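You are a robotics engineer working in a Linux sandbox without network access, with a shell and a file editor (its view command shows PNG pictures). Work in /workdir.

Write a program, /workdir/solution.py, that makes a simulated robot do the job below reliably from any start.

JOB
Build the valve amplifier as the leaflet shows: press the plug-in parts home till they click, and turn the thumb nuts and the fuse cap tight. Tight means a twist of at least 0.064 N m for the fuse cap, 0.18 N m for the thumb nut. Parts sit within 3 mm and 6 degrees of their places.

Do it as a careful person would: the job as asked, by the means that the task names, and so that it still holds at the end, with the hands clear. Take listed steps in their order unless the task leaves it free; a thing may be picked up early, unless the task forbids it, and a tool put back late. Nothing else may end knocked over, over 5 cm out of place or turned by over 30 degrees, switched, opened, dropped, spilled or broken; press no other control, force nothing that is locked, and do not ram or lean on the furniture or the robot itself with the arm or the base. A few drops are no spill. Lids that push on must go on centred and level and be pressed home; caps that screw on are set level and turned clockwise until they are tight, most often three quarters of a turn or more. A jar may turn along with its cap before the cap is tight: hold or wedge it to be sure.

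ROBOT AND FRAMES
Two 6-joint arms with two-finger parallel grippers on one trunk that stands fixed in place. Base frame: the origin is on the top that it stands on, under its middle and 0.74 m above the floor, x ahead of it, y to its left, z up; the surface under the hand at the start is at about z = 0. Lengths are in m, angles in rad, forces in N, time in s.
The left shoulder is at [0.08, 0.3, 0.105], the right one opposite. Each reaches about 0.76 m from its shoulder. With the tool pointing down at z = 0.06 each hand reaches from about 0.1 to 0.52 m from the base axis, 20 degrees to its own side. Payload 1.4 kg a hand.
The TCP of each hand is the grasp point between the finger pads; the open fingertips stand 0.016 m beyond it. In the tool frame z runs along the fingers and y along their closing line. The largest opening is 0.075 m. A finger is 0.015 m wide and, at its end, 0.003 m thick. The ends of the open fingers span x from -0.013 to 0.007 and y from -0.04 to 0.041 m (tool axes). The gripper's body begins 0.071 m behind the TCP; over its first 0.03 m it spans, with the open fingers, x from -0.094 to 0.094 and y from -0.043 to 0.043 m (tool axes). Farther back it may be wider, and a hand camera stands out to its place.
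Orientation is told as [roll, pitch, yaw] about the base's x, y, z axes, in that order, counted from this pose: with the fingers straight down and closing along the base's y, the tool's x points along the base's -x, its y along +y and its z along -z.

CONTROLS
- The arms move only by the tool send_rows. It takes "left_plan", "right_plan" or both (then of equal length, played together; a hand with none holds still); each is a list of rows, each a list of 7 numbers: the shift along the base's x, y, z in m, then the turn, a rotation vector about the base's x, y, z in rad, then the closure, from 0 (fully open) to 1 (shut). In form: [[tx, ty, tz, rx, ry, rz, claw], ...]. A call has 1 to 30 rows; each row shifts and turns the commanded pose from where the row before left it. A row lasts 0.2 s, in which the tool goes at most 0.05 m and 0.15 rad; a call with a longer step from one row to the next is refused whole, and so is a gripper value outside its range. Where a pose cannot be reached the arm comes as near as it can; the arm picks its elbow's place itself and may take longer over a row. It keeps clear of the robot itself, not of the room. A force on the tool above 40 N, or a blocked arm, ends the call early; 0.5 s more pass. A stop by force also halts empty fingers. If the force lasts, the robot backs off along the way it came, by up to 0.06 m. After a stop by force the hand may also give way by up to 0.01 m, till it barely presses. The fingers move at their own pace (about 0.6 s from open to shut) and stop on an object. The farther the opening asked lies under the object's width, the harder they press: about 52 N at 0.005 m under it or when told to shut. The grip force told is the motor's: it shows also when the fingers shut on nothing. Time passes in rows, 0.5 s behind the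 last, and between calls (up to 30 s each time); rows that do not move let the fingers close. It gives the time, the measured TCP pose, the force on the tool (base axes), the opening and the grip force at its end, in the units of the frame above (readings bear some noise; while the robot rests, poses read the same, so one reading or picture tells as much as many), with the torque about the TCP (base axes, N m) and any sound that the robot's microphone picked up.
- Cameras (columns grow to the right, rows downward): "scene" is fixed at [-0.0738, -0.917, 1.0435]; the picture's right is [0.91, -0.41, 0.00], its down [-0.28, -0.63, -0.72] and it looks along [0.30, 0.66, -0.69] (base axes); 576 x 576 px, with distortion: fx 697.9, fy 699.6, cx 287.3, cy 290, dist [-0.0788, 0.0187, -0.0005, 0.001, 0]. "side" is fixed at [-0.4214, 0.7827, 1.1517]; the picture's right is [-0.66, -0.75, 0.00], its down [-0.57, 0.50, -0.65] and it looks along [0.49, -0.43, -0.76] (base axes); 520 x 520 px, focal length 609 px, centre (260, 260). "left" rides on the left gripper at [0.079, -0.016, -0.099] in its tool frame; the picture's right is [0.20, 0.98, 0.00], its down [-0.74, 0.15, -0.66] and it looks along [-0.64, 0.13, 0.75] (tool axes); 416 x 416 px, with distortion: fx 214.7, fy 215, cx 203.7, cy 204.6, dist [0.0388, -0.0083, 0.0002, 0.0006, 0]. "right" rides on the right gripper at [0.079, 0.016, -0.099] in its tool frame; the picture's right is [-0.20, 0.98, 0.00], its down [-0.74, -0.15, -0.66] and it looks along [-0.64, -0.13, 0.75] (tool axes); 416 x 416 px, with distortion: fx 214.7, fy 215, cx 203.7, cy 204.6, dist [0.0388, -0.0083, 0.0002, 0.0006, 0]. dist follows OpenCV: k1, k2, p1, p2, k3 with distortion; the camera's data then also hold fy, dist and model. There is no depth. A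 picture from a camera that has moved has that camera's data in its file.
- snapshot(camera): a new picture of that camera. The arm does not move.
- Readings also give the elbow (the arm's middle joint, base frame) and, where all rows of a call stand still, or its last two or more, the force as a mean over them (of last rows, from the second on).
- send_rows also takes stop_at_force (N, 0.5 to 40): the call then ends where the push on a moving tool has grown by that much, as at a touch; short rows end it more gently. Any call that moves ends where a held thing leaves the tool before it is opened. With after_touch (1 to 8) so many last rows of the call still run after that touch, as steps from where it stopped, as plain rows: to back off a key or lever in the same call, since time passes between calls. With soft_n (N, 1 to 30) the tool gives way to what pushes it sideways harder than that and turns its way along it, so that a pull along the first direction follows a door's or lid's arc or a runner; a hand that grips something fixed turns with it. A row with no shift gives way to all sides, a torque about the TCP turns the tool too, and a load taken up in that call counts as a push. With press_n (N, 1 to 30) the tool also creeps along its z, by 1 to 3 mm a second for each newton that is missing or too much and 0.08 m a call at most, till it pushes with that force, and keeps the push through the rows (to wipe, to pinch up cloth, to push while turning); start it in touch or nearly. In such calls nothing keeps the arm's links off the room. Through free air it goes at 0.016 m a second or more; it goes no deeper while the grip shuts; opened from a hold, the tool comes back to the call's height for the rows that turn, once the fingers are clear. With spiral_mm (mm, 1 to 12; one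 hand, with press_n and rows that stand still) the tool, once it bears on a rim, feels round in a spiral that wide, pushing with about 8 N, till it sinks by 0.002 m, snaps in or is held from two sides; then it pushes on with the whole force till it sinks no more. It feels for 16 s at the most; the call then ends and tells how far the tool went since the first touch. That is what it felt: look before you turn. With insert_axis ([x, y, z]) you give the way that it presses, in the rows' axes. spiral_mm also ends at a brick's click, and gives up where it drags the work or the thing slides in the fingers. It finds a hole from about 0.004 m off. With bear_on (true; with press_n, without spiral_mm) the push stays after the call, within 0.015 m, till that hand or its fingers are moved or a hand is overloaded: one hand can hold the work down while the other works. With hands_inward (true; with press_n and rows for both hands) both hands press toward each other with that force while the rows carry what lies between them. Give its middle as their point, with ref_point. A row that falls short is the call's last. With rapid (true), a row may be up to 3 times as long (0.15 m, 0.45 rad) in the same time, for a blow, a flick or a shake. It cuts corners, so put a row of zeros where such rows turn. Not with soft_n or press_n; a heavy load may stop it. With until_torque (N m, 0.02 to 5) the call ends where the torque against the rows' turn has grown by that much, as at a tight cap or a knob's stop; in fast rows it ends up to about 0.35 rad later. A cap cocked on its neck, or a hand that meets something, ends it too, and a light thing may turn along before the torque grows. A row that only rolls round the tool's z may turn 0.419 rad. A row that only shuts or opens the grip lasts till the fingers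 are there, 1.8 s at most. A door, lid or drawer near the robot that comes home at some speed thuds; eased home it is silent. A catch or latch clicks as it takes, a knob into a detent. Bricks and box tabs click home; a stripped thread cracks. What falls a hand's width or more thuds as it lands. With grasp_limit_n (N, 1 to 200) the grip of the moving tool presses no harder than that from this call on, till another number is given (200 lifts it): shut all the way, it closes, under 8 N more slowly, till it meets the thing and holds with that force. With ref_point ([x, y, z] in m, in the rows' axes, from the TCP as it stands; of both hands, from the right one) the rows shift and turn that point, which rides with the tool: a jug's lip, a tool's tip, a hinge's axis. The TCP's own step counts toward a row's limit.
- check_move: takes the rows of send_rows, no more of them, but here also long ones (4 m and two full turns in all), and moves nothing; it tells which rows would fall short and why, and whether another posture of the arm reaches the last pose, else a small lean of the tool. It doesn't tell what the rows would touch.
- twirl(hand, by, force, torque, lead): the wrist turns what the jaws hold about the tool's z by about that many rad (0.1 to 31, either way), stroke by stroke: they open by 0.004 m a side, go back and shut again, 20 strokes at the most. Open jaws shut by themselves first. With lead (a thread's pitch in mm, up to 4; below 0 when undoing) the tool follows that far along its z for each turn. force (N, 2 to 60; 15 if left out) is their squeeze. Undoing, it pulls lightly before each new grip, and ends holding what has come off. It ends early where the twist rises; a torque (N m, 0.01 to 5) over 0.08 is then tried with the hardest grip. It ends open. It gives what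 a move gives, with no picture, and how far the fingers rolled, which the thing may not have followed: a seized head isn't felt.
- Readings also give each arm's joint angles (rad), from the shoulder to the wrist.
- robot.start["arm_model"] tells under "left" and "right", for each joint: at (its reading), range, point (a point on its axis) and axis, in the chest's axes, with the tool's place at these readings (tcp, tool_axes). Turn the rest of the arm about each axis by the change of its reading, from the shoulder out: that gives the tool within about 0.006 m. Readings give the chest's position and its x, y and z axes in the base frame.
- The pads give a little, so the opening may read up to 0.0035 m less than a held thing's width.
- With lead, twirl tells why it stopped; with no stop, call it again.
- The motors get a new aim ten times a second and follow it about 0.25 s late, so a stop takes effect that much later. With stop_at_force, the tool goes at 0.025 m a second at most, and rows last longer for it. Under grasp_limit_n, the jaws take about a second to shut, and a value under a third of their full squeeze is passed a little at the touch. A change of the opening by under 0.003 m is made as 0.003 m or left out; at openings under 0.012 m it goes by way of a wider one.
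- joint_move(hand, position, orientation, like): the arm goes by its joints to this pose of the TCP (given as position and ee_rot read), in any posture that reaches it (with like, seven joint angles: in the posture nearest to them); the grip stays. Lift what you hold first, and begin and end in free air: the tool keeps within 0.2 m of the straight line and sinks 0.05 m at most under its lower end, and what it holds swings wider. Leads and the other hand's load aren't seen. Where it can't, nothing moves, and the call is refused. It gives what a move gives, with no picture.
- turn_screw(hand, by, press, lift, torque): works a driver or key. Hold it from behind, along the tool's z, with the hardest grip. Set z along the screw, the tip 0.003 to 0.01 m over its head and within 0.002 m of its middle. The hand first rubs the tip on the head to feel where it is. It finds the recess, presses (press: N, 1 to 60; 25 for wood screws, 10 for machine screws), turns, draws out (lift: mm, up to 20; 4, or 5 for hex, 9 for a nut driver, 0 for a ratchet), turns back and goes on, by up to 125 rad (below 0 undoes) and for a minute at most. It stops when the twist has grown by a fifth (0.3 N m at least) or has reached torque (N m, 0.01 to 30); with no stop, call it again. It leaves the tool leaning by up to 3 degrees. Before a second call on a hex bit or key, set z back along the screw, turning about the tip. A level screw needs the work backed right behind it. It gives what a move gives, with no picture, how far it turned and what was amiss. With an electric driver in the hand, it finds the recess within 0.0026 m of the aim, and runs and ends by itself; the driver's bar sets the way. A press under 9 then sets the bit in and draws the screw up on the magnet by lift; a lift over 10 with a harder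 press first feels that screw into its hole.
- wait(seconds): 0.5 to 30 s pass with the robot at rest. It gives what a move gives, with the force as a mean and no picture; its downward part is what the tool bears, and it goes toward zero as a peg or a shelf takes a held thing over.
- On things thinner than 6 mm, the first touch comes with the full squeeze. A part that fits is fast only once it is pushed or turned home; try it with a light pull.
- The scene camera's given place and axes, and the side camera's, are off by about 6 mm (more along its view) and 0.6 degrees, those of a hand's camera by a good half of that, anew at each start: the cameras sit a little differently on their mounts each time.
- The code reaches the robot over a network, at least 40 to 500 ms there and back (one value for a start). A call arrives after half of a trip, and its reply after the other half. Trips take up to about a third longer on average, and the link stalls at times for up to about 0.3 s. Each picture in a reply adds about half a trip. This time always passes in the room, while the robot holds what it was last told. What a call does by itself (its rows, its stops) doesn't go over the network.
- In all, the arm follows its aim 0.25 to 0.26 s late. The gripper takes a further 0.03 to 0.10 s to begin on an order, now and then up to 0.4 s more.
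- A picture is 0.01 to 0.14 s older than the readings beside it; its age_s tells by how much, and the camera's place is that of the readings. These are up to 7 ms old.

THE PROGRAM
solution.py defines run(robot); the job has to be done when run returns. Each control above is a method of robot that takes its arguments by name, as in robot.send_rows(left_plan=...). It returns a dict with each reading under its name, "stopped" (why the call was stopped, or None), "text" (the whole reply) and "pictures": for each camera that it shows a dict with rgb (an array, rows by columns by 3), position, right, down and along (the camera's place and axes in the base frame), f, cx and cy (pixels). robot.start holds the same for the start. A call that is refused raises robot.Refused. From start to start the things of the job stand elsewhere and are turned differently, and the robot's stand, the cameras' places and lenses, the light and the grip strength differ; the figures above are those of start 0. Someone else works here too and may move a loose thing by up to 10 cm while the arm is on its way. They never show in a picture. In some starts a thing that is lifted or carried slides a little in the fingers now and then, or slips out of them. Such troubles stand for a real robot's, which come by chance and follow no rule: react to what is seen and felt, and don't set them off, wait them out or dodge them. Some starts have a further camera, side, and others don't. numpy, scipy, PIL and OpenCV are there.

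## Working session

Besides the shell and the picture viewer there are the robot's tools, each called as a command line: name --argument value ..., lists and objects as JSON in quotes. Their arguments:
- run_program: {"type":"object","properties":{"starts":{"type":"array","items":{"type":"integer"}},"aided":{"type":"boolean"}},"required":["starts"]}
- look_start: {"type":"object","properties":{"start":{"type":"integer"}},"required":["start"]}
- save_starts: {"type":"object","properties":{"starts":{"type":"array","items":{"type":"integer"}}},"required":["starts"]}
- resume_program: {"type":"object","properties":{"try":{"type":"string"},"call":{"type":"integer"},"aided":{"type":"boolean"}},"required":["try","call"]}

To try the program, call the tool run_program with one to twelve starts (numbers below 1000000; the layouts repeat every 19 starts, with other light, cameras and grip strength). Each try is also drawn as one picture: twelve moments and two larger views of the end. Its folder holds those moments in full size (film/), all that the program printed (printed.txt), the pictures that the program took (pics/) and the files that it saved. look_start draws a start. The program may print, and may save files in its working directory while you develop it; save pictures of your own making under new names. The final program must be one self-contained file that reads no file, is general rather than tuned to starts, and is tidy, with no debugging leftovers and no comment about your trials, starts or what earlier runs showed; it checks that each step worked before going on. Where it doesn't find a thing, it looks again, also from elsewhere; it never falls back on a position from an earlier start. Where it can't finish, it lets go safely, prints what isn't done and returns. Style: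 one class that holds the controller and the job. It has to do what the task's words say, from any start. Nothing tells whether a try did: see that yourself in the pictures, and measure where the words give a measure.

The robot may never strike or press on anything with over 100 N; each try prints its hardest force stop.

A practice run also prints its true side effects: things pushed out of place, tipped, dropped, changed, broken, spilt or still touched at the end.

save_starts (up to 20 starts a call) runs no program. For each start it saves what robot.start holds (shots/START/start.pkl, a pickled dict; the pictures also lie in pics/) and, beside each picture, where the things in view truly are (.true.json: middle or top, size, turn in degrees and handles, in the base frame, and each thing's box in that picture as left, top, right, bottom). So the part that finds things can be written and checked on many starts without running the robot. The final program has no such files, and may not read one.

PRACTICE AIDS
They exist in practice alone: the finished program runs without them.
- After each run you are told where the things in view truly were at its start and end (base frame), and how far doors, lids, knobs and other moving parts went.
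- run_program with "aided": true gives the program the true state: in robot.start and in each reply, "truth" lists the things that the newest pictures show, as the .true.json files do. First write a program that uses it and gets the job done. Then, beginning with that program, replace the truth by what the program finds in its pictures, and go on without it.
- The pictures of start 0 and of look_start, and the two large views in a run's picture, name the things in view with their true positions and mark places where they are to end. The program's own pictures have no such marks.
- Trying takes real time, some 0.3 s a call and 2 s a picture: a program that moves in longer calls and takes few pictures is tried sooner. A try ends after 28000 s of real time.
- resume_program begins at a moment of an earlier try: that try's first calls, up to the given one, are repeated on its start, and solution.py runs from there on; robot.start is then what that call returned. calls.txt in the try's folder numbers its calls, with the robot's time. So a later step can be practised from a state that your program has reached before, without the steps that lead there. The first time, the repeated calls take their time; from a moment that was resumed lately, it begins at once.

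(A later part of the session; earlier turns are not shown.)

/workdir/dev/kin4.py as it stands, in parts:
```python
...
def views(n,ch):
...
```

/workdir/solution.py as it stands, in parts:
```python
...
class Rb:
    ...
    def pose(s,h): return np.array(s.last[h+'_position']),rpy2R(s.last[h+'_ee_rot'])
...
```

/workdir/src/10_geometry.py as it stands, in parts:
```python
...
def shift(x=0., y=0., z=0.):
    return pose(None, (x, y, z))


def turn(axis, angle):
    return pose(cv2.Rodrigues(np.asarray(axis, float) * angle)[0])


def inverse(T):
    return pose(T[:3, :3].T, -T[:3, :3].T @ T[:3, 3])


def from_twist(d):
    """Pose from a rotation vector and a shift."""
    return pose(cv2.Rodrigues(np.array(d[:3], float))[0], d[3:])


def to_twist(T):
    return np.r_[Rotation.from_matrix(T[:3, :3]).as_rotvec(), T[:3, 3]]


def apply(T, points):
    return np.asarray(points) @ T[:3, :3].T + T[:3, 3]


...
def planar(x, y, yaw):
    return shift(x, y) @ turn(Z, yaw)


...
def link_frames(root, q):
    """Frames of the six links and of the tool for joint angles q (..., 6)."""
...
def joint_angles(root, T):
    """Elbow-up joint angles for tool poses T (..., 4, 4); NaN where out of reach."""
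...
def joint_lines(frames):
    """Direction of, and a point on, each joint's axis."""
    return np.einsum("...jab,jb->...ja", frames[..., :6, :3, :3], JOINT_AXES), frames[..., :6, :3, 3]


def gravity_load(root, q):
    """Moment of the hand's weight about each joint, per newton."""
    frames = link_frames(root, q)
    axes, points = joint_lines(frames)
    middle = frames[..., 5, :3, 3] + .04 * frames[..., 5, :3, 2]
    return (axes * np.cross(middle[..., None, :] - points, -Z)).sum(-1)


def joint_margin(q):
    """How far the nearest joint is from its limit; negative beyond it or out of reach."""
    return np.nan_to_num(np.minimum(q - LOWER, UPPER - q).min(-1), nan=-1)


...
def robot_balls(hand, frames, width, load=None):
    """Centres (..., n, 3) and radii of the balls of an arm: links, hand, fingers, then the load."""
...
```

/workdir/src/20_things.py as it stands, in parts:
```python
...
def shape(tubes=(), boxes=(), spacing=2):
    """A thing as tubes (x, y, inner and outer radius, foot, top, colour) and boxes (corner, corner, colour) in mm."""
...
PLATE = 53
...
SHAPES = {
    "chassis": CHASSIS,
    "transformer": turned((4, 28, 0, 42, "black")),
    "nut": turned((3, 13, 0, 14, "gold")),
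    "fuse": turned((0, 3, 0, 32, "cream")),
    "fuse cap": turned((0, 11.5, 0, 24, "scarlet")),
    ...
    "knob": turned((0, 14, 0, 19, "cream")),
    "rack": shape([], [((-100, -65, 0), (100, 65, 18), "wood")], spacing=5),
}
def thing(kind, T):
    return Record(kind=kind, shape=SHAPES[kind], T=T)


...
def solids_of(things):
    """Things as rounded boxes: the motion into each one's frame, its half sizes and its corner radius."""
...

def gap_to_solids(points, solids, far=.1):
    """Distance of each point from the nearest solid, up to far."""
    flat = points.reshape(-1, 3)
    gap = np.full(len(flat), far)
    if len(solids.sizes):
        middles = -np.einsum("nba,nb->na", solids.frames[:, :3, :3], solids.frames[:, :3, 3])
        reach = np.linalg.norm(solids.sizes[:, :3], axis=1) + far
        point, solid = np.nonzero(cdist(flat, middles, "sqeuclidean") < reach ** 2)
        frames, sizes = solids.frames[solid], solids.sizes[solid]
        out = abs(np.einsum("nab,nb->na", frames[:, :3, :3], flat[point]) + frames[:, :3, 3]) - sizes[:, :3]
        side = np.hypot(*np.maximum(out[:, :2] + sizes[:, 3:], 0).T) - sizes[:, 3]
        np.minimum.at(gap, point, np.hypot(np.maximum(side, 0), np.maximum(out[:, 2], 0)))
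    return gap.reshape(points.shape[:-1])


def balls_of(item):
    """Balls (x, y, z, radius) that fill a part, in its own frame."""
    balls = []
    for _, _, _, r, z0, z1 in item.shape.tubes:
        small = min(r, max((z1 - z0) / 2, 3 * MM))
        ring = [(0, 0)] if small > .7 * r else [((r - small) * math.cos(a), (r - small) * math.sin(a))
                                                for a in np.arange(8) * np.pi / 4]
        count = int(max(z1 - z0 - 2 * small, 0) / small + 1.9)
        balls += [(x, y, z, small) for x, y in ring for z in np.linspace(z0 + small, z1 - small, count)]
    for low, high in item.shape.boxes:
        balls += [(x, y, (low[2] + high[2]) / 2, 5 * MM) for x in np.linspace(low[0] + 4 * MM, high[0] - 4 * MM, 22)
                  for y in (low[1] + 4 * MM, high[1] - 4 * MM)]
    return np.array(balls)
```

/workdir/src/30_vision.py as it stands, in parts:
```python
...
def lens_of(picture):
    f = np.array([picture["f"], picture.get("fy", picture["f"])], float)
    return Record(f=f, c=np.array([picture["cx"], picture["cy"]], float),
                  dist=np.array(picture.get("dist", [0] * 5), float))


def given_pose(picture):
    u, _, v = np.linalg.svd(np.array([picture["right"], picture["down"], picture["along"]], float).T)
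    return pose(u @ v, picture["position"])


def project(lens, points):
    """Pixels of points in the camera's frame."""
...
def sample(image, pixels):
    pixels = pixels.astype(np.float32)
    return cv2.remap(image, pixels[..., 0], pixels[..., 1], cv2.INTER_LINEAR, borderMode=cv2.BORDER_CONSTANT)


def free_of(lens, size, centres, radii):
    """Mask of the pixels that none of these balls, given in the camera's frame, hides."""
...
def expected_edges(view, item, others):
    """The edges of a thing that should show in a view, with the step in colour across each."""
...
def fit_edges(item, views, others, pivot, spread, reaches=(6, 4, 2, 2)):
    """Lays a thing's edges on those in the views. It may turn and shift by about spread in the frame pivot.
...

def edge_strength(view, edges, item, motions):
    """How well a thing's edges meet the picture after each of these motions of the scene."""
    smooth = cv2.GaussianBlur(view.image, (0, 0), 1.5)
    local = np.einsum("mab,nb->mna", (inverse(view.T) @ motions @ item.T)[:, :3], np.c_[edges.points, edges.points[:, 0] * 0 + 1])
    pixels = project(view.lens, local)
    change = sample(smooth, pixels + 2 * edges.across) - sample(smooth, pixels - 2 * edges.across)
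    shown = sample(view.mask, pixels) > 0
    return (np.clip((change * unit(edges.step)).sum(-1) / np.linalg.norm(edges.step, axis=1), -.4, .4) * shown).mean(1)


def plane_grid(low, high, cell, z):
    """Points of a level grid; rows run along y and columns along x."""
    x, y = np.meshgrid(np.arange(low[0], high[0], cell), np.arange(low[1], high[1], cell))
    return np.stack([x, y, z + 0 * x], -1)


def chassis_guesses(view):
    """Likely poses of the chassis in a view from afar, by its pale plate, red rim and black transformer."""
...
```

```bash
cd /workdir; cat dev/kin2.py | head -40; cat dev/kin3.py | tail -25; sed -n 1,25p dev/hull.py
```

```text
from vis0 import *; from zoom import *; from lib0 import *
from scipy.optimize import least_squares
import sys
np.set_printoptions(precision=2,suppress=True,linewidth=170)
G,_=pickle.load(open('poses18b.pkl','rb')); G.update(rr=20.5,ri=18.3)
S=.98
for k in G: G[k]=(G[k]-53)*S+53 if k in('pz','bz','b0','sz','rz','oz','fz','tz','qz','q2','kz','mz') else G[k]*S
G['bx']=165;G['by']=115
M=model(G)
def frames(h,q):
    az,q2,q4,q5,sw,roll=q; out=[]
    T=T_of(rz(az),BASE[h]); out.append((T,2,1))
    T=T@T_of(ry(q2),[.02,0,0]); out.append((T,1,1))
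    T=T@T_of(ry(q4-.2402),[0,0,.264]); out.append((T,1,1))
    T=T@T_of(ry(q5+.2402),[0,0,.2522]); out.append((T,1,1))
    T=T@T_of(rx(-sw),[0,0,.0737]); out.append((T,0,-1))
    T=T@T_of(rz(roll),[0,0,0]); out.append((T,2,1))
    return out
def tau(h,q):
    f=frames(h,q); mass=[(1,1.3,[0,0,.13]),(2,1.0,[0.01,0,.125]),(3,.45,[0,0,.05]),(4,.4,[0,0,.02]),(5,.5,[0.01,0,.07])]
    t=np.zeros(6)
    for j,(T,a,s) in enumerate(f):
        for k,m,c in mass:
            if k>=j: t[j]+=s*T[:3,a]@np.cross(ap(f[k][0],np.array(c))-T[:3,3],[0,0,-9.81*m])
    return t
def calib(n,ch):
    Lg=pickle.load(open(f'../runs/005_start{n}/log.pkl','rb')); Tch=T_of(rz(np.radians(ch[2])),[ch[0],ch[1],0]); data=[]; Cs={}
    for h in BASE:
        V=[l for l in Lg if l[0]=='chassis' and l[1]==h]; P=[l[2]['pictures'][h] for l in V]; L=Lens(P[0])
        o=[l[2]['pictures'][h]['rgb'] for l in Lg if l[0]=='open' and l[1]==h][0]
        mask=(cv2.GaussianBlur(o.max(2),(0,0),1)>.6*np.median(o[:150].max(2))).astype(np.uint8); mask[320:]=0; mask[:155]=1; mask=cv2.erode(mask,np.ones((9,9)))
        C=np.array([log6(inv(T_of(rpy2R(l[3][h+'_ee_rot']),l[3][h+'_position']))@camT(p)) for l,p in zip(V,P)]); print(h,C.mean(0)*1e3,C.std(0)*1e3); C=Cs[h]=exp6(np.r_[C.mean(0)[:3],CAMP[h]])
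        off=np.zeros(6); F=lambda q:T_of(*fk(h,q)[::-1])
        for k,p in enumerate(P):
            q=(qread(h,V[k][3][h+'_joint angles'])+ik(h,V[k][3][h+'_position'],rpy2R(V[k][3][h+'_ee_rot'])))/2; img=cv2.GaussianBlur(p['rgb'].astype(np.float32),(0,0),.6); best=None
            for o in ([off] if k else [np.r_[0,0,0,a,b,c] for a in(-.05,0,.05) for b in(-.05,0,.05) for c in (-.07,0,.07)]):
                Tc,(i,PP,nn,m,w,e)=track(img,mask,L,inv(Tch)@F(q+o)@C,M,(12,8,5,3,2,2)); sc=(w*(abs(e)<.7)).sum()
                if best is None or sc>best[0]: best=(sc,Tc,len(e))
            data+=[(h,q,best[1],best[0]/best[2],tau(h,q))]*int(best[0]/best[2]>.58)
            if k==0 or best[0]/best[2]>.6:
        qprev=None
        for l,p in zip(V,P):
            q=(qread(h,l[3][h+'_joint angles'])+ik(h,l[3][h+'_position'],rpy2R(l[3][h+'_ee_rot'])))/2; img=cv2.GaussianBlur(p['rgb'].astype(np.float32),(0,0),.6)
            Tc,(i,PP,nn,m,w,e)=track(img,mask,L,inv(Tch)@T_of(*fk(h,q+cal[h][0])[::-1])@cal[h][2],M,(16,12,8,5,3,2,2))
            J=jac(L,ap(inv(Tc),PP),nn); ww=w/(1+(e/.5)**2); H=J.T@(J*ww[:,None])/ww.sum()
            if (w*(abs(e)<.7)).mean()>.58: out.append((h,q,Tc,np.linalg.cholesky(H).T,tau(h,q),cal[h][1],np.sign(q-qprev) if qprev is not None else 0*q))
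            qprev=q
    return Tch,out
if not os.path.exists('views.pkl'): pickle.dump({n:views(n,ch) for n,ch in ((18,(.311,.03,-89)),(16,(.32,-.07,-90)),(17,(.258,.012,71)))},open('views.pkl','wb'))
D=pickle.load(open('views.pkl','rb'))
SG=dict(off=[.05]*6,cam=[.01]*3+[.005]*3,base=[.01]*3+[.005]*3,comp=[1e-6,.004,.004,.02,.02,.02],lash=[.01]*6,gl=[1e-6]+[.01]*5,gain=[.02]*6,tool=[.03]*3+[.005]*3)
for use in (('off','cam'),('off','cam','base'),('off','cam','comp'),('off','cam','lash'),('off','cam','gl'),('off','cam','gain'),('off','cam','base','comp','gl','gain')):
  print(use)
  for n,(Tch,data) in D.items():
    sg=np.concatenate([SG[u] for u in use]); N=len(sg)
    def res(x):
        Tc=Tch@T_of(rz(x[0]*.005),[x[1]*.0003,x[2]*.0003,x[3]*.003]); r=[]
        for h,q,p,U,t,C,dq in data:
            y=(x[5:5+N] if h=='left' else x[5+N:])*sg; y={**{k:np.zeros(6) for k in SG},**dict(zip(use,y.reshape(-1,6)))}
            p=p.copy(); p[:3,3]=(p[:3,3]-[0,0,.053])*(1+x[4]*.005)+[0,0,.053]
            B=T_of(np.eye(3),BASE[h])
            r.append(U@log6(inv(B@exp6(y['base'])@inv(B)@T_of(*fk(h,q+y['off']+y['comp']*t+y['lash']*dq+y['gl']*np.tanh(t/.03)+y['gain']*(q-[0,0,1.5,1,0,0]))[::-1])@C@exp6(y['cam']))@Tc@p)/.1)
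        return np.r_[np.ravel(r),x]
    s=least_squares(res,np.zeros(5+2*N),method='lm'); r=s.fun[:6*len(data)].reshape(-1,6)*.1
    print('  ',n,'px rms %.2f'%np.sqrt((r**2).sum(1).mean()),'cost %.0f'%(2*s.cost),'ch',s.x[:5],'L',(s.x[5:5+N]*sg)[-6:]*1e3,'R',(s.x[5+N:]*sg)[-6:]*1e3)
from kin2 import *
D=pickle.load(open('views.pkl','rb'))
SG=dict(off=[.05]*6,cam=[.01]*3+[.005]*3,base=[.01]*3+[.005]*3,lash=[.002]*6)
sg=np.concatenate(list(SG.values())); N=24
def tool(h,y,q,dq=0):
    B=T_of(np.eye(3),BASE[h]); return B@exp6(y[12:18])@inv(B)@T_of(*fk(h,q+y[:6]+y[18:]*dq)[::-1])
CAL={}
for n,(Tch,data) in D.items():
    def res(x):
        r=[]
        for h,q,p,U,t,C,dq in data:
            y=(x[:N] if h=='left' else x[N:])*sg
            r.append(U@log6(inv(tool(h,y,q,dq)@C@exp6(y[6:12]))@Tch@p)/.3)
        return np.r_[np.ravel(r),x]
    x=least_squares(res,np.zeros(2*N),method='lm').x
    CAL[n]={h:(y*sg,[d[5] for d in data if d[0]==h][0]@exp6((y*sg)[6:12])) for h,y in (('left',x[:N]),('right',x[N:]))}
    for h in BASE: print(n,h,(CAL[n][h][0]*1e3).round(1))
V=[]
for n in D:
    Lg=pickle.load(open(f'../runs/005_start{n}/log.pkl','rb')); H=[l for l in Lg if l[0]=='hand']
    bg=np.percentile([l[2]['pictures']['right']['rgb'].astype(float).sum(2) for l in H],85,axis=0)
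    for l in H:
        T={h:tool(h,CAL[n][h][0],qread(h,l[3][h+'_joint angles'])) for h in BASE}; p=l[2]['pictures']['right']; im=p['rgb'].astype(float)
        s=im.sum(2); free=(s>.85*bg)&((s>1.5*np.median(s[340:,150:250])+120)|(im[...,2]>im[...,0]+12))
        V.append((inv(T['right']@CAL[n]['right'][1])@T['left'],Lens(p),free,l[3]['left_width'],p['rgb']))
```

```bash
cd /workdir; python3 - <<'E'
s=open('src/20_things.py').read()
a=s.index('def gap_to_solids'); b=s.index('def balls_of')
s=s[:a]+'''def gap_to_solids(centres, radii, solids, far=.05):
    """Distance of each ball from the nearest solid, up to far."""
    flat, radii = centres.reshape(-1, 3), np.broadcast_to(radii, centres.shape[:-1]).ravel()
    gap = np.full(len(flat), far)
    if len(solids.sizes):
        middles = -np.einsum("nba,nb->na", solids.frames[:, :3, :3], solids.frames[:, :3, 3])
        ball, solid = np.nonzero(cdist(flat, middles) - np.linalg.norm(solids.sizes[:, :3], axis=1) < (far + radii)[:, None])
        frames, sizes = solids.frames[solid], solids.sizes[solid]
        out = abs(np.einsum("nab,nb->na", frames[:, :3, :3], flat[ball]) + frames[:, :3, 3]) - sizes[:, :3]
        side = np.hypot(*np.maximum(out[:, :2] + sizes[:, 3:], 0).T) - sizes[:, 3]
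        np.minimum.at(gap, ball, np.hypot(np.maximum(side, 0), np.maximum(out[:, 2], 0)) - radii[ball])
    return gap.reshape(centres.shape[:-1])


'''+s[b:]
s=s.replace('''    "rack": shape(''','''    "room": shape([(-20, 0, 0, 50, 0, 900, "black")], [((790, -900, 0), (900, 900, 900), "paper")]),
    "leaflet": shape([], [((0, -240, 0), (3, 240, 330), "paper")], spacing=8),
    "rack": shape(''')
open('src/20_things.py','w').write(s)
s=open('src/30_vision.py').read()
a=s.index('def edge_strength'); b=s.index('def plane_grid')
s=s[:a]+'''def search_edges(view, item, others, pivot, covariance, random):
    """A pose at which a thing's edges roughly meet the picture, among turns and shifts in the frame pivot."""
    T = item.T
    for blur in (5, 3.5, 2.5, 1.5):
        edges = expected_edges(view, Record(shape=item.shape, T=T), others)
        if not edges:
            break
        some = random.permutation(len(edges.points))[:300]
        points, across, step = apply(inverse(pivot) @ T, edges.points[some]), edges.across[some], edges.step[some]
        tries = random.multivariate_normal(np.zeros(6), covariance, 1200)
        moved = points @ Rotation.from_rotvec(tries[:, :3]).as_matrix().transpose(0, 2, 1) + tries[:, None, 3:]
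        pixels = project(view.lens, apply(inverse(view.T) @ pivot, moved))
        smooth = cv2.GaussianBlur(view.image, (0, 0), blur)
        change = sample(smooth, pixels + blur * across) - sample(smooth, pixels - blur * across)
        strength = np.clip((change * step).sum(-1) / (step * step).sum(-1), -.4, .4) * sample(view.mask, pixels)
        best = tries[np.argsort(-strength.mean(1))[:30]]
        T = pivot @ from_twist(best[:8].mean(0)) @ inverse(pivot) @ T
        covariance = np.cov(best.T)
    return T


'''+s[b:]
open('src/30_vision.py','w').write(s)
E
cat > src/40_plan.py <<'E'

# ---------------------------------------------------------------- planning and calibration

LEVERS = np.array([.5, .6, .45, .28, .22, .14])     # how far each joint moves the hand at most, per radian


def between(a, b, step=.02):
    """Postures from a to b, so near together that nothing on the arm jumps by more than step."""
    return np.linspace(a, b, int(np.linalg.norm((b - a) * LEVERS) * 1.3 / step) + 2)


def find_way(free, start, goal, random):
    """Corners of a way from one posture to another on which free(postures) holds, or None."""
    def clear(a, b):
        return free(between(a, b)).all()

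    def trace(tree, index):
        return [] if index is None else trace(tree, tree[index][1]) + [tree[index][0]]

    def grow(tree, target):
        index = int(np.argmin([np.linalg.norm((q - target) * LEVERS) for q, _ in tree]))
        line = between(tree[index][0], target)
        count = int(np.argmin(np.r_[free(line), False]))
        if count == len(line) or count > 2:
            tree.append((line[count - 1 if count == len(line) else count - 2], index))
        return count == len(line)

    if clear(start, goal):
        return [start, goal]
    trees = [(start, None)], [(goal, None)]
    for attempt in range(300):
        first, second = trees[attempt % 2], trees[1 - attempt % 2]
        target = start + (goal - start) * random.random() + random.normal(size=6) * min(.25 + attempt / 80, .9)
        grow(first, np.clip(target - [0, .25, .15, 0, 0, 0], LOWER + .1, UPPER - .1))
        if grow(second, first[-1][0]):
            way = trace(trees[0], len(trees[0]) - 1) + trace(trees[1], len(trees[1]) - 1)[-2::-1]
            for _ in range(2):
                dense = [q for a, b in zip(way, way[1:]) for q in between(a, b, .12)[:-1]] + way[-1:]
                way, index = dense[:1], 0
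                while index < len(dense) - 1:
                    index = next(k for k in range(len(dense) - 1, index, -1) if k == index + 1 or clear(dense[index], dense[k]))
                    way.append(dense[index])
                way.reverse()
            return way
    return None


def rows_through(hand, aims, pace=1.):
    """Rows that take the commanded joint angles through these aims, at a share of the top speed."""
    rows = []
    for a, b in zip(aims, aims[1:]):
        count = 1
        while True:
            T = link_frames(pose(None, ROOT[hand]), np.linspace(a, b, count + 1))[:, 6]
            turns = Rotation.from_matrix(T[1:, :3, :3] @ T[:-1, :3, :3].transpose(0, 2, 1)).as_rotvec()
            shifts = np.diff(T[:, :3, 3], axis=0)
            excess = max(np.linalg.norm(shifts, axis=1).max() / .048, np.linalg.norm(turns, axis=1).max() / .145,
                         abs(b - a).max() / count / .25) / pace
            if excess <= 1:
                break
            count = max(count + 1, int(count * excess))
        rows += list(np.c_[shifts, turns])
    return rows


# What differs between an arm and its readings: the root's pose, the joints' zeros, the camera's seat, and sag.
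MOUNT = {"left": from_twist([-.5987, -.4877, 1.3038, .079, -.0164, -.0994]),
         "right": from_twist([-.5147, -.6322, 1.6907, .079, .0164, -.0994])}
MODEL_SPREAD = np.array([.012] * 3 + [.008] * 3 + [.02] * 3 + [.05] * 3 + [.004] * 3 + [.002, .002, .006]
                        + [1e-6, .05, .05, .15, .15, .15])
CHASSIS_SPREAD = np.array([.02, .02, .02])          # turn, x, y
VIEW_NOISE = np.array([.0012] * 3 + [.0003] * 3)    # of a camera's pose, beyond the model


def arm_model(hand, values):
    return Record(root=pose(None, ROOT[hand]) @ from_twist(values[:6]), zero=values[6:12],
                  mount=MOUNT[hand] @ from_twist(values[12:18]), sag=values[18:])


def true_angles(model, motor, way=0):
    return motor + model.zero + model.sag * gravity_load(model.root, motor) - BACKLASH * way


def motor_angles(model, q, way=0):
    return q - model.zero - model.sag * gravity_load(model.root, q - model.zero) + BACKLASH * way


def seen_from(frame, axes, points):
    """Twists in a frame of turns about these lines."""
    R = frame[:3, :3]
    return np.c_[axes @ R, np.cross(axes, frame[:3, 3] - points) @ R].T


def camera_slopes(hand, values, motor, way, chassis):
    """A hand camera's pose, and how it moves against the chassis with both arms' models and the chassis' pose."""
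    model = arm_model(hand, values.reshape(-1)[:48].reshape(2, 24)[HANDS.index(hand)])
    frames = link_frames(model.root, true_angles(model, motor, way))
    T = frames[6] @ model.mount
    joints = seen_from(T, *joint_lines(frames))
    slides = np.r_[np.zeros((3, 3)), T[:3, :3].T]
    own = np.hstack([seen_from(T, np.eye(3), ROOT[hand]), slides, joints, np.eye(6), joints * gravity_load(model.root, motor)])
    both = [own, 0 * own] if hand == "left" else [0 * own, own]
    return T, np.hstack(both + [-seen_from(T, Z[None], chassis[:3, 3]), -slides[:, :2]])


def view_weight(told):
    """Information on a camera's pose from its picture, less what the model of the arm cannot follow."""
    return np.linalg.inv(np.linalg.inv(told + np.eye(6)) + np.diag(VIEW_NOISE ** 2))


def fit_models(sights, guess, values):
    """Both arms' models and the chassis' pose from sights of it; gives the values, that pose and their covariance."""
    prior = 1 / np.r_[MODEL_SPREAD, MODEL_SPREAD, CHASSIS_SPREAD] ** 2
    for round_ in range(5):
        chassis = shift(*values[49:]) @ guess @ turn(Z, values[48])
        H, g = np.diag(prior), -prior * values
        for sight in sights:
            T, J = camera_slopes(sight.hand, values, sight.motor, sight.way, chassis)
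            error = to_twist(inverse(T) @ chassis @ sight.T)
            weight = sight.weight / (1 + (round_ > 1) * error @ sight.weight @ error / 30)
            H, g = H + J.T @ weight @ J, g + J.T @ weight @ error
        values = values + np.linalg.solve(H, g)
    return values, shift(*values[49:]) @ guess @ turn(Z, values[48]), np.linalg.inv(H)

E
cat > src/50_control.py <<'E'

class Trouble(Exception):
    """A step that did not work."""


PARKED = {hand: np.array([.5 * SIDE[hand], -.35, 1.55, 1.2, 0, 0]) for hand in HANDS}
FRICTION = np.array([3, 3, 3, 8, 8, 8]) * 1e-3      # how far each joint trails its command


class Builder:
    """The controller of both arms, and the job."""

    def __init__(self, robot):
        self.robot = robot
        self.random = np.random.default_rng(0)
        self.things = [thing("room", np.eye(4))]
        self.cameras = {name: given_pose(picture) for name, picture in robot.start["pictures"].items() if name not in HANDS}
        self.lenses = {name: lens_of(picture) for name, picture in robot.start["pictures"].items()}
        self.arms = {hand: Record(model=arm_model(hand, np.zeros(24)), trim=np.eye(4), motor=None, way=np.zeros(6),
                                  claw=0., load=None, grip=None) for hand in HANDS}
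        self.read(robot.start)
        for arm in self.arms.values():
            arm.aim = arm.motor

    # ------------------------------------------------------------ the state of the arms

    def read(self, reply):
        for hand, arm in self.arms.items():
            j, s = reply[hand + "_joint angles"], -SIDE[hand]
            motor = np.array([s * j[0], j[1], j[3], j[4], s * (np.pi / 2 - j[5]), s * j[6]])
            R = Rotation.from_euler("xyz", reply[hand + "_ee_rot"]).as_matrix()
            from_pose = joint_angles(pose(None, ROOT[hand]), pose(R @ DOWN[:3, :3], reply[hand + "_position"]))
            if (abs(from_pose - motor) < .02).all():
                motor = (motor + from_pose) / 2
            if arm.motor is not None:
                arm.way = np.where(abs(motor - arm.motor) > .003, np.sign(motor - arm.motor), arm.way)
            arm.motor, arm.width = motor, reply[hand + "_width"]
            arm.force, arm.torque = np.array(reply[hand + "_contact_force"]), np.array(reply[hand + "_ft_torque"])
            if arm.load:
                arm.load.T = self.tool(hand) @ arm.grip
        return reply

    def posture(self, hand):
        arm = self.arms[hand]
        return true_angles(arm.model, arm.motor, arm.way)

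    def root(self, hand):
        return self.arms[hand].trim @ self.arms[hand].model.root

    def tool(self, hand):
        return link_frames(self.root(hand), self.posture(hand))[6]

    def reach(self, hand, T):
        return joint_angles(self.root(hand), T)

    def balls(self, hand, q=None, width=None, load=None):
        q = self.posture(hand) if q is None else q
        return robot_balls(hand, link_frames(self.root(hand), q), self.arms[hand].width if width is None else width, load)

    def load_balls(self, item, grip):
        if item is None:
            return None
        balls = balls_of(item)
        return np.c_[apply(grip, balls[:, :3]), balls[:, 3]]

    def surroundings(self, skip=()):
        """The solids that stand about, without the loads and the things to skip."""
        skip = [id(item) for item in list(skip) + [arm.load for arm in self.arms.values()]]
        return solids_of([item for item in self.things if id(item) not in skip])

    def clearance(self, hand, postures, solids, width=None, load=None, other=None):
        """Least distance from the mat, the solids, itself and the balls of the other arm; -1 out of reach."""
        postures = np.asarray(postures)
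        valid = joint_margin(postures - self.arms[hand].model.zero) > 0
        gap = np.full(postures.shape[:-1], -1.)
        if valid.any():
            centres, radii = self.balls(hand, postures[valid], width, load)
            moving, sizes, links = centres[:, 3:], radii[3:], len(LINK_BALLS)
            least = np.minimum(gap_to_solids(moving, sizes, solids), moving[..., 2] - sizes).min(1)
            own = np.linalg.norm(centres[:, links:, None] - centres[:, None, :12], axis=-1) - radii[links:, None] - radii[:12]
            least = np.minimum(least, own.min((1, 2)))
            if other is not None:
                apart = cdist(moving.reshape(-1, 3), other[0]) - other[1]
                least = np.minimum(least, (apart.min(1).reshape(len(moving), -1) - sizes).min(1))
            gap[valid] = least
        return gap

    # ------------------------------------------------------------ moving

    def send(self, hand, rows, **options):
        """Plays rows of shifts and turns with the hand's present closure; tells whether they ran to their end."""
        rows = [[float(v) for v in row] + [float(self.arms[hand].claw)] for row in rows]
        for first in range(0, len(rows), 30):
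            self.reply = self.read(self.robot.send_rows(**{hand + "_plan": rows[first:first + 30]}, **options))
            if self.reply["stopped"]:
                return False
        return True

    def drive(self, hand, postures, pace=1., rest=0, **options):
        """Goes through these postures, leading each joint by what its friction takes."""
        arm = self.arms[hand]
        aims, at, way = [arm.aim], self.posture(hand), arm.way
        lead = arm.aim - arm.motor
        for q in postures:
            moves = abs(q - at) > .002
            turned_round = np.sign(q - at) != way
            way = np.where(moves, np.sign(q - at), way)
            lead = np.where(moves & (turned_round | (abs(q - at) > .05)), way * FRICTION, lead)
            at = np.where(moves, q, at)
            aims.append(motor_angles(arm.model, at, way) + lead)
        done = self.send(hand, rows_through(hand, aims, pace) + [np.zeros(6)] * rest, **options)
        if done:
            arm.aim, arm.way = aims[-1], way
        else:
            arm.aim = arm.motor
        return done

    def travel(self, hand, goal, margin=.012, rest=0):
        """Goes round everything to a posture."""
        arm, other = self.arms[hand], self.arms[OTHER[hand]]
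        solids, load = self.surroundings(), self.load_balls(arm.load, arm.grip)
        balls = self.balls(OTHER[hand], load=self.load_balls(other.load, other.grip))
        start, width = self.posture(hand), max(arm.width, OPEN * (1 - arm.claw))
        ends = self.clearance(hand, [start, goal], solids, width, load, balls)

        def free(postures):
            away = np.linalg.norm((postures[:, None] - [start, goal]) * LEVERS, axis=-1)
            needed = np.minimum(margin, (ends - .002 + .1 * away).min(1))
            return self.clearance(hand, postures, solids, width, load, balls) > needed

        way = find_way(free, start, goal, self.random)
        if way is None:
            raise Trouble(f"no free way for the {hand} arm")
        if not self.drive(hand, way[1:], rest=rest):
            raise Trouble(f"the {hand} arm was stopped: {self.reply['stopped']}")

    def line(self, hand, start, end, step=.015):
        """Postures that take the tool straight from one pose to another."""
        motion = to_twist(inverse(start) @ end)
        count = int(max(np.linalg.norm(motion[3:]) / step, np.linalg.norm(motion[:3]) / .14)) + 1
        return self.reach(hand, np.array([start @ from_twist(motion * k / count) for k in range(1, count + 1)]))

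    def glide(self, hand, T, step=.015, **options):
        postures = self.line(hand, self.tool(hand), T, step)
        if np.isnan(postures).any():
            raise Trouble(f"out of the {hand} arm's reach")
        return self.drive(hand, postures, **options)

    def settle(self, hand, T, within=.8 * MM, tries=3):
        """Corrects the tool till it rests at this pose."""
        for _ in range(tries):
            error = to_twist(inverse(self.tool(hand)) @ T)
            if np.linalg.norm(error[3:]) < within and np.linalg.norm(error[:3]) < 20 * within:
                break
            self.glide(hand, T, rest=1)

    def set_fingers(self, hand, width, **options):
        self.arms[hand].claw = float(np.clip(1 - width / OPEN, 0, 1))
        self.send(hand, [np.zeros(6)], **options)

    # ------------------------------------------------------------ looking

    def look(self, camera):
        picture = self.robot.snapshot(camera=camera)["pictures"][camera]
        T = self.tool(camera) @ self.arms[camera].model.mount if camera in HANDS else self.cameras[camera]
        centres, radii = (np.concatenate(part) for part in zip(*map(self.balls, HANDS)))
        lens, image = lens_of(picture), cv2.GaussianBlur(picture["rgb"].astype(np.float32), (0, 0), .6)
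        return Record(camera=camera, image=image, lens=lens, T=T, mask=free_of(lens, len(image), apply(inverse(T), centres), radii))

    def about(self, item):
        """The things that may show beside this one."""
        return [other for other in self.things if other is not item and other.kind != "room"]

    def lookouts(self, hand, lowest, count=5000):
        """Postures drawn by chance that keep the hand above a height, and its camera's poses there."""
        q = self.random.uniform([-2, -.7, .7, .2, -.9, -1.9], [2, 1.1, 2.3, 1.4, .9, 1.9], (count, 6))
        frames = link_frames(self.root(hand), q)
        cameras = frames[:, 6] @ self.arms[hand].model.mount
        good = (frames[:, 6, 2, 3] > lowest) & (cameras[:, 2, 3] > lowest + .02) & (frames[:, 6, 2, 2] < -.2)
        good &= (frames[:, 6, 0, 3] > .02) & (frames[:, 6, 0, 3] < .48)
        return q[good], cameras[good]

    def in_sight(self, hand, cameras, points):
        """Points in the frames of these camera poses, and whether they show beyond the fingers."""
        local = (points - cameras[:, None, :3, 3]) @ cameras[:, :3, :3]
        u, v = np.moveaxis(local[..., :2] / np.maximum(local[..., 2:], 1e-3), -1, 0)
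        return local, (abs(u) < .85) & (v > -.85) & ((v < -.15) | ((u > -.25) & (u < .15) & (v < .3)))

    def find_chassis(self):
        """Finds the chassis roughly in the fixed cameras."""
        for swing in (1, 3, 0):
            for hand in HANDS:
                self.drive(hand, [PARKED[hand] * [swing, 1, 1, 1, 1, 1]])
            for camera in self.cameras:
                view = self.look(camera)
                fits = [fit_edges(thing("chassis", T), [view], [], T, [.01, .01, .1, .03, .03, .005], (8, 5, 3, 2, 2))
                        for T in chassis_guesses(view)]
                best = max(fits, key=lambda fit: fit.share * fit.count)
                if best.share > .55 and best.count > 300:
                    self.chassis = thing("chassis", planar(*best.T[:2, 3], math.atan2(best.T[1, 0], best.T[0, 0])))
                    self.things.append(self.chassis)
                    return
        raise Trouble("the chassis is not to be seen")

    def calibrate(self, count=10):
        """Learns how each arm truly stands, and where the chassis is, from views of it in many postures."""
        guess, sights = self.chassis.T, []
        values, _, covariance = fit_models(sights, guess, np.zeros(51))
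        marks = plane_grid((-.15, -.1), (.16, .11), .05, PLATE * MM).reshape(-1, 3)
        for hand in HANDS:
            for _ in range(2 * count):
                seen = sum(sight.hand == hand for sight in sights)
                if seen == count:
                    break
                self.travel(hand, self.best_lookout(hand, apply(self.chassis.T, marks), values, covariance, seen),
                            .035 if seen < 3 else .02, rest=2)
                view, arm = self.look(hand), self.arms[hand]
                J = camera_slopes(hand, values, arm.motor, arm.way, self.chassis.T)[1]
                doubt = J @ covariance @ J.T
                T = self.chassis.T
                if np.trace(doubt[:3, :3]) > .015 ** 2:
                    T = search_edges(view, self.chassis, [], view.T, 1.5 * doubt, self.random)
                fit = fit_edges(thing("chassis", T), [view], [], view.T, [.05] * 3 + [.02] * 3, (12, 8, 5, 3, 2, 2))
                if fit.share > .55 and fit.count > 150:
                    sights.append(Record(hand=hand, motor=arm.motor, way=arm.way, T=inverse(fit.T) @ view.T,
                                         weight=view_weight(fit.told * 100 / fit.count)))
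                    values, self.chassis.T, covariance = fit_models(sights, guess, values)
                    for name, own in zip(HANDS, values[:48].reshape(2, 24)):
                        self.arms[name].model = arm_model(name, own)
            else:
                raise Trouble(f"the {hand} camera does not make out the chassis")
            self.travel(hand, PARKED[hand], .02)

    def best_lookout(self, hand, marks, values, covariance, seen):
        """A clear posture not far off whose view of the marks would tell much about the arm."""
        postures, cameras = self.lookouts(hand, .19 if seen < 3 else .155, 20000)
        local, shown = self.in_sight(hand, cameras, marks)
        worth = (shown / np.linalg.norm(local, axis=-1)).sum(1) * (shown.mean(1) > (.7 if seen < 2 else .4))
        some = self.random.permutation(np.argsort(-worth)[:150])[:80]
        some = some[self.clearance(hand, postures[some], self.surroundings(), other=self.balls(OTHER[hand])) > .04]
        gains = []
        for k in some:
            points = local[k][shown[k]]
            g = np.vstack([np.c_[np.tile(axis, (len(points), 1)), -points[:, :2] @ axis / points[:, 2]] / points[:, 2:]
                           for axis in np.eye(2)]) * self.lenses[hand].f[0]
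            slopes = np.c_[np.cross(np.vstack([points, points]), g), g]
            J = camera_slopes(hand, values, postures[k], 0, self.chassis.T)[1]
            gain = np.linalg.slogdet(np.eye(6) + view_weight(slopes.T @ slopes) @ J @ covariance @ J.T)[1]
            gains.append(gain - 2 * np.linalg.norm((postures[k] - self.posture(hand)) * LEVERS))
        if not gains:
            raise Trouble(f"the {hand} camera cannot get a view of the chassis")
        return postures[some[int(np.argmax(gains))]]
E
cat > dev/devlib.py <<'E'

# ======== development only
import pickle, time, json
np.set_printoptions(precision=1, suppress=True, linewidth=200)
class Spy:
    def __init__(s, robot):
        s._r = robot; s.start = robot.start; s.calls = []; s.n = 0; s.last = robot.start; s.f = open('calls_log.txt', 'w')
    def __getattr__(s, name):
        f = getattr(s._r, name)
        def g(**kw):
            o = f(**kw); s.n += 1; s.last = o
            opts = {k: (v if not k.endswith('_plan') else len(v)) for k, v in kw.items()}
            extra = [l for l in o.get('text', '').split('\n') if not l.startswith(('left', 'right', 'chest', 't:'))]
            print(s.n, 't=%s' % o.get('t'), name, opts, o.get('stopped'), extra if name != 'snapshot' else '', file=s.f, flush=True)
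            return o
        return g
LOG = open('log.txt', 'w')
def log(*a): print(*a, file=LOG, flush=True)
def mm(T): return (np.asarray(T)[:3, 3] * 1e3).round(1)
def tw(T): d = to_twist(T); return np.r_[d[:3] / DEG, d[3:] * 1e3].round(1)
class Dev(Builder):
    def __init__(s, robot):
        s.views = []; s.lags = []; s.truth = robot.start.get('truth'); s.tag = ''
        super().__init__(Spy(robot))
    def look(s, camera):
        v = super().look(camera); o = s.robot.last; s.truth = o.get('truth')
        s.views.append(dict(tag=s.tag, n=s.robot.n, camera=camera, rgb=o['pictures'][camera]['rgb'], lens=vars(v.lens), T=v.T, mask=np.packbits(v.mask), truth=s.truth,
                            arms={h: dict(motor=a.motor, way=a.way, width=a.width, tool=s.tool(h), grip=a.grip, load=a.load and a.load.kind, mount=a.model.mount) for h, a in s.arms.items()},
                            things=[(t.kind, t.T) for t in s.things]))
        return v
    def drive(s, hand, postures, **kw):
        a = s.arms[hand]; m0 = a.motor; r = super().drive(hand, postures, **kw)
        s.lags.append((hand, m0, a.motor, a.aim, a.way, r, s.robot.n, postures[-1] - s.posture(hand), a.load and a.load.kind)); return r
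    def save(s):
        pickle.dump(dict(views=s.views, lags=s.lags), open('dev.pkl', 'wb'))
    def state(s):
        return dict(arms={h: {**vars(a), 'model': vars(a.model), 'load': [id(t) for t in s.things].index(id(a.load)) if a.load else None} for h, a in s.arms.items()},
                    things=[{k: v for k, v in vars(t).items() if k != 'shape'} for t in s.things], cameras=s.cameras, lenses={k: vars(l) for k, l in s.lenses.items()})
    def checkpoint(s, name):
        pickle.dump(s.state(), open(f'state_{name}.pkl', 'wb')); log('CHECKPOINT', name, 'call', s.robot.n)
    def restore(s, path):
        d = pickle.load(open(path, 'rb')); s.things = [Record(**t, shape=SHAPES[t['kind']]) for t in d['things']]; s.cameras = d['cameras']; s.lenses = {k: Record(**l) for k, l in d['lenses'].items()}
        s.chassis = [t for t in s.things if t.kind == 'chassis'][0]
        for h, a in d['arms'].items():
            s.arms[h] = Record(**{**a, 'model': Record(**a['model']), 'load': None if a['load'] is None else s.things[a['load']]})
def guarded(b, f):
    import traceback
    t = time.time()
    try: f(b)
    except Exception: traceback.print_exc(); log(traceback.format_exc())
    finally: b.save(); print('wall %.0f cpu %.0f calls %d pics %d' % (time.time() - t, time.process_time(), b.robot.n, len(b.views)))
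E
cat > build.sh <<'E'
#!/bin/bash
# usage: build.sh [experiment file]
cd /workdir
if [ -z "$1" ]; then cat src/*.py > solution.py; else cat src/*.py dev/devlib.py $1 > solution.py; fi
python3 -c "import ast;ast.parse(open('/workdir/solution.py').read())" && wc -l solution.py
E
chmod +x build.sh
cat > dev/x1.py <<'E'
def job(b):
    import os
    print('can read', os.path.exists('/workdir/dev/x1.py'), os.getcwd())
    b.find_chassis(); print('guess', mm(b.chassis.T))
    b.calibrate(); print('chassis', tw(b.chassis.T), b.truth and b.truth[0]['centre'])
    for h in HANDS:
        m = b.arms[h].model; print(h, tw(inverse(pose(None, ROOT[h])) @ m.root), m.zero / DEG, tw(inverse(MOUNT[h]) @ m.mount), m.sag * 100)
    b.checkpoint('cal')
def run(robot): guarded(Dev(robot), job)
E
./build.sh dev/x1.py
```

```text
971 solution.py
```

run_program --starts '[2,5,16,17]' --aided true

```text
start 2: the program ran to its end; ended at 109 s after 47 calls; force stops 0; side effects: none; picture: runs/006_start2/film.png
truly, at the start (base frame, m): amplifier chassis middle [0.29, 0.162, 0.055], turned -94.0 degrees; ceramic fuse middle [0.32, 0.38, 0.024], turned -90.0 degrees; output transformer middle [0.495, -0.015, 0.021], turned 68.0 degrees; output transformer middle [0.453, -0.222, 0.021], turned -156.0 degrees; valve guard middle [0.331, -0.339, 0.017], turned 5.0 degrees; rectifier valve middle [0.191, 0.574, 0.015], turned -101.0 degrees; fuse cap middle [0.201, -0.165, 0.012], turned -54.0 degrees; input valve middle [0.235, 0.484, 0.011], turned -172.0 degrees; output valve middle [0.52, 0.429, 0.011], turned 162.0 degrees; screening can middle [0.384, 0.633, 0.013], turned 170.0 degrees; capacitor middle [0.286, 0.586, 0.018], turned -96.0 degrees; fluted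 knob middle [0.15, -0.067, 0.01], turned -16.0 degrees; thumb nut middle [0.131, -0.018, 0.007], turned -22.0 degrees; thumb nut middle [0.141, -0.175, 0.007], turned -22.0 degrees; input valve middle [0.465, 0.205, 0.011], turned 15.0 degrees; output valve middle [0.588, 0.532, 0.011], turned -66.0 degrees
truly, at the end (base frame, m): amplifier chassis middle [0.29, 0.162, 0.055], turned -94.0 degrees; ceramic fuse middle [0.32, 0.38, 0.024], turned -90.0 degrees; output transformer middle [0.495, -0.015, 0.021], turned 68.0 degrees; output transformer middle [0.453, -0.222, 0.021], turned -156.0 degrees; valve guard middle [0.331, -0.339, 0.017], turned 5.0 degrees; rectifier valve middle [0.191, 0.574, 0.015], turned -101.0 degrees; fuse cap middle [0.201, -0.165, 0.012], turned -54.0 degrees; input valve middle [0.235, 0.484, 0.011], turned -172.0 degrees; output valve middle [0.52, 0.429, 0.011], turned 162.0 degrees; screening can middle [0.384, 0.633, 0.013], turned 170.0 degrees; capacitor middle [0.286, 0.586, 0.018], turned -96.0 degrees; fluted knob middle [0.15, -0.067, 0.01], turned -16.0 degrees; thumb nut middle [0.131, -0.018, 0.007], turned -22.0 degrees; thumb nut middle [0.141, -0.175, 0.007], turned -22.0 degrees; input valve middle [0.465, 0.205, 0.011], turned 15.0 degrees; output valve middle [0.588, 0.532, 0.011], turned -66.0 degrees
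can read True /workdir/runs/006_start2
guess [285.2 129.7   0. ]
chassis [ -0.   -0.  -94.  285.6 160.9   0. ] [0.29, 0.162, 0.055]
left [ 0.  -0.1  0.   0.7  0.9 -0.6] [ 0.  -0.3  0.4  0.9 -0.7  0.7] [-0.2 -0.1 -0.1 -0.5 -0.2  3.2] [-0.   0.9 -2.1  8.4  2.7  0. ]
right [-0.2 -0.7 -0.1 -0.7 -5.9  2.3] [-0.4  0.5 -0.   1.   1.2  4.6] [ 0.1  0.2  0.3 -3.1  0.9 -4.4] [-0.   1.   0.9  5.7 10.8  0. ]
wall 82 cpu 7 calls 47 pics 21

start 5: the program ran to its end; ended at 80 s after 45 calls; force stops 0; side effects: none; picture: runs/006_start5/film.png
truly, at the start (base frame, m): amplifier chassis middle [0.328, -0.287, 0.055], turned -91.0 degrees; output transformer middle [0.435, -0.553, 0.021], turned 167.0 degrees; output transformer middle [0.588, -0.588, 0.021], turned 84.0 degrees; valve guard middle [0.363, -0.699, 0.017], turned -4.0 degrees; rectifier valve middle [0.191, 0.167, 0.015], turned -71.0 degrees; fuse cap middle [0.397, -0.486, 0.012], turned -144.0 degrees; input valve middle [0.183, 0.008, 0.011], turned -96.0 degrees; output valve middle [0.072, -0.125, 0.011], turned 143.0 degrees; screening can middle [0.469, 0.077, 0.013], turned -70.0 degrees; capacitor middle [0.568, 0.089, 0.018], turned -55.0 degrees; fluted knob middle [0.512, -0.442, 0.01], turned -170.0 degrees; thumb nut middle [0.37, -0.599, 0.007], turned -7.0 degrees; thumb nut middle [0.121, -0.48, 0.007], turned 160.0 degrees; input valve middle [0.223, 0.056, 0.011], turned -96.0 degrees; output valve middle [0.489, -0.269, 0.011], turned 2.0 degrees; screening can middle [0.48, 0.183, 0.013], turned 101.0 degrees
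truly, at the end (base frame, m): amplifier chassis middle [0.328, -0.287, 0.055], turned -91.0 degrees; output transformer middle [0.435, -0.553, 0.021], turned 167.0 degrees; output transformer middle [0.588, -0.588, 0.021], turned 84.0 degrees; valve guard middle [0.363, -0.699, 0.017], turned -4.0 degrees; rectifier valve middle [0.191, 0.167, 0.015], turned -71.0 degrees; fuse cap middle [0.397, -0.486, 0.012], turned -144.0 degrees; input valve middle [0.183, 0.008, 0.011], turned -96.0 degrees; output valve middle [0.072, -0.125, 0.011], turned 143.0 degrees; screening can middle [0.469, 0.077, 0.013], turned -70.0 degrees; capacitor middle [0.568, 0.089, 0.018], turned -55.0 degrees; fluted knob middle [0.512, -0.442, 0.01], turned -170.0 degrees; thumb nut middle [0.37, -0.599, 0.007], turned -7.0 degrees; thumb nut middle [0.121, -0.48, 0.007], turned 160.0 degrees; input valve middle [0.223, 0.056, 0.011], turned -96.0 degrees; output valve middle [0.489, -0.269, 0.011], turned 2.0 degrees; screening can middle [0.48, 0.183, 0.013], turned 101.0 degrees
can read True /workdir/runs/006_start5
guess [ 327.2 -287.4    0. ]
chassis [  -0.    -0.   -91.7  331.2 -287.2    0. ] [0.328, -0.287, 0.055]
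left [ 0.4 -0.5  0.  -2.  -2.8  1.8] [ 0.   0.4 -1.1 -1.4 -0.2  5.1] [-0.2  0.2  0.3 -1.2  0.4 -4.8] [-0.   0.8  3.7  2.7 20.1  0. ]
right [ 0.2  0.2 -0.1  1.4  2.8 -0.2] [-0.2 -0.6 -0.  -0.1 -0.9 -0.2] [-0.2 -0.1 -0.1  1.  -0.9 -1.7] [ 0.   2.  -1.   0.9  1.  -0. ]
wall 63 cpu 7 calls 45 pics 21

start 16: the program ran to its end; ended at 94 s after 45 calls; force stops 0; side effects: none; picture: runs/006_start16/film.png
truly, at the start (base frame, m): amplifier chassis middle [0.32, -0.07, 0.055], turned -90.0 degrees; output transformer middle [0.49, -0.052, 0.021], turned 141.0 degrees; output transformer middle [0.357, -0.348, 0.021], turned -149.0 degrees; valve guard middle [0.299, -0.487, 0.017], turned -2.0 degrees; rectifier valve middle [0.563, 0.187, 0.015], turned 36.0 degrees; fuse cap middle [0.473, -0.336, 0.012], turned -5.0 degrees; input valve middle [0.286, 0.122, 0.011], turned -26.0 degrees; output valve middle [0.506, 0.06, 0.011], turned -174.0 degrees; screening can middle [0.085, 0.066, 0.013], turned 81.0 degrees; capacitor middle [0.547, 0.323, 0.018], turned 151.0 degrees; fluted knob middle [0.46, -0.554, 0.01], turned 18.0 degrees; thumb nut middle [0.436, -0.41, 0.007], turned -96.0 degrees; thumb nut middle [0.529, -0.34, 0.007], turned 152.0 degrees; input valve middle [0.443, 0.329, 0.011], turned 43.0 degrees; output valve middle [0.163, 0.283, 0.011], turned 133.0 degrees; screening can middle [0.255, 0.249, 0.013], turned -44.0 degrees
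truly, at the end (base frame, m): amplifier chassis middle [0.32, -0.07, 0.055], turned -90.0 degrees; ceramic fuse middle [0.32, 0.18, 0.024], turned -90.0 degrees; output transformer middle [0.49, -0.052, 0.021], turned 141.0 degrees; output transformer middle [0.357, -0.348, 0.021], turned -149.0 degrees; valve guard middle [0.299, -0.487, 0.017], turned -2.0 degrees; rectifier valve middle [0.563, 0.187, 0.015], turned 36.0 degrees; fuse cap middle [0.473, -0.336, 0.012], turned -5.0 degrees; input valve middle [0.286, 0.122, 0.011], turned -26.0 degrees; output valve middle [0.506, 0.06, 0.011], turned -174.0 degrees; screening can middle [0.085, 0.066, 0.013], turned 81.0 degrees; capacitor middle [0.547, 0.323, 0.018], turned 151.0 degrees; fluted knob middle [0.46, -0.554, 0.01], turned 18.0 degrees; thumb nut middle [0.436, -0.41, 0.007], turned -96.0 degrees; thumb nut middle [0.529, -0.34, 0.007], turned 152.0 degrees; input valve middle [0.443, 0.329, 0.011], turned 43.0 degrees; output valve middle [0.163, 0.283, 0.011], turned 133.0 degrees
can read True /workdir/runs/006_start16
guess [324.2 -72.9   0. ]
chassis [ -0.   -0.  -90.1 317.3 -71.1   0. ] [0.32, -0.07, 0.055]
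left [ 0.2 -0.5  0.   0.7  4.2  2.3] [ 0.1  0.2  0.3  0.4 -1.1 -2.6] [ 0.3  0.2  0.1  0.3 -0.2 -8.7] [ 0.   1.4 -0.2  6.7 10.7  0. ]
right [-0.3 -1.  -0.   0.4 -4.5  0.3] [-0.1  0.6  0.4  0.4  0.5  2.4] [-0.1  0.1  0.1 -0.4 -1.1 -0.8] [ 0.   1.1 -1.1  7.7  3.1  0. ]
wall 76 cpu 7 calls 45 pics 21

start 17: the program ran to its end; ended at 101 s after 45 calls; force stops 0; side effects: none; picture: runs/006_start17/film.png
truly, at the start (base frame, m): amplifier chassis middle [0.258, 0.012, 0.055], turned 71.0 degrees; output transformer middle [0.478, -0.167, 0.021], turned -94.0 degrees; output transformer middle [0.631, -0.297, 0.021], turned -142.0 degrees; valve guard middle [0.462, -0.42, 0.017], turned 0.0 degrees; rectifier valve middle [0.434, 0.248, 0.015], turned 56.0 degrees; fuse cap middle [0.248, -0.392, 0.012], turned 100.0 degrees; input valve middle [0.208, 0.474, 0.011], turned 82.0 degrees; output valve middle [0.613, 0.435, 0.011], turned -174.0 degrees; screening can middle [0.184, 0.265, 0.013], turned -168.0 degrees; capacitor middle [0.191, 0.399, 0.018], turned 117.0 degrees; fluted knob middle [0.208, -0.237, 0.01], turned 10.0 degrees; thumb nut middle [0.436, -0.235, 0.007], turned 172.0 degrees; thumb nut middle [0.294, -0.229, 0.007], turned -26.0 degrees; input valve middle [0.335, 0.534, 0.011], turned 25.0 degrees; output valve middle [0.384, 0.451, 0.011], turned -89.0 degrees; screening can middle [0.47, 0.45, 0.013], turned -151.0 degrees
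truly, at the end (base frame, m): amplifier chassis middle [0.258, 0.012, 0.055], turned 71.0 degrees; output transformer middle [0.478, -0.167, 0.021], turned -94.0 degrees; output transformer middle [0.631, -0.297, 0.021], turned -142.0 degrees; valve guard middle [0.462, -0.42, 0.017], turned 0.0 degrees; rectifier valve middle [0.434, 0.248, 0.015], turned 56.0 degrees; fuse cap middle [0.248, -0.392, 0.012], turned 100.0 degrees; input valve middle [0.208, 0.474, 0.011], turned 82.0 degrees; output valve middle [0.613, 0.435, 0.011], turned -174.0 degrees; screening can middle [0.184, 0.265, 0.013], turned -168.0 degrees; capacitor middle [0.191, 0.399, 0.018], turned 117.0 degrees; fluted knob middle [0.208, -0.237, 0.01], turned 10.0 degrees; thumb nut middle [0.436, -0.235, 0.007], turned 172.0 degrees; thumb nut middle [0.294, -0.229, 0.007], turned -26.0 degrees; input valve middle [0.335, 0.534, 0.011], turned 25.0 degrees; output valve middle [0.384, 0.451, 0.011], turned -89.0 degrees; screening can middle [0.47, 0.45, 0.013], turned -151.0 degrees
can read True /workdir/runs/006_start17
guess [246.4  27.2   0. ]
chassis [  0.    0.   70.5 263.7   9.2   0. ] [0.258, 0.012, 0.055]
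left [ 0.1 -0.8  0.  -4.   0.5  0.8] [ 0.1  0.4 -0.6 -2.3 -1.8  2.8] [-0.1  0.   0.   0.1  0.8  2.3] [-0.   1.3  0.5 10.6 10.4  0. ]
right [ 0.1 -1.2 -0.   1.2  2.3 -1.5] [-0.   0.4 -1.4  0.1 -2.4  0.4] [-0.   0.1  0.1 -0.2  0.9  5.3] [ 0.   2.   7.2 -7.7 15.9 -0. ]
wall 78 cpu 7 calls 45 pics 21
```

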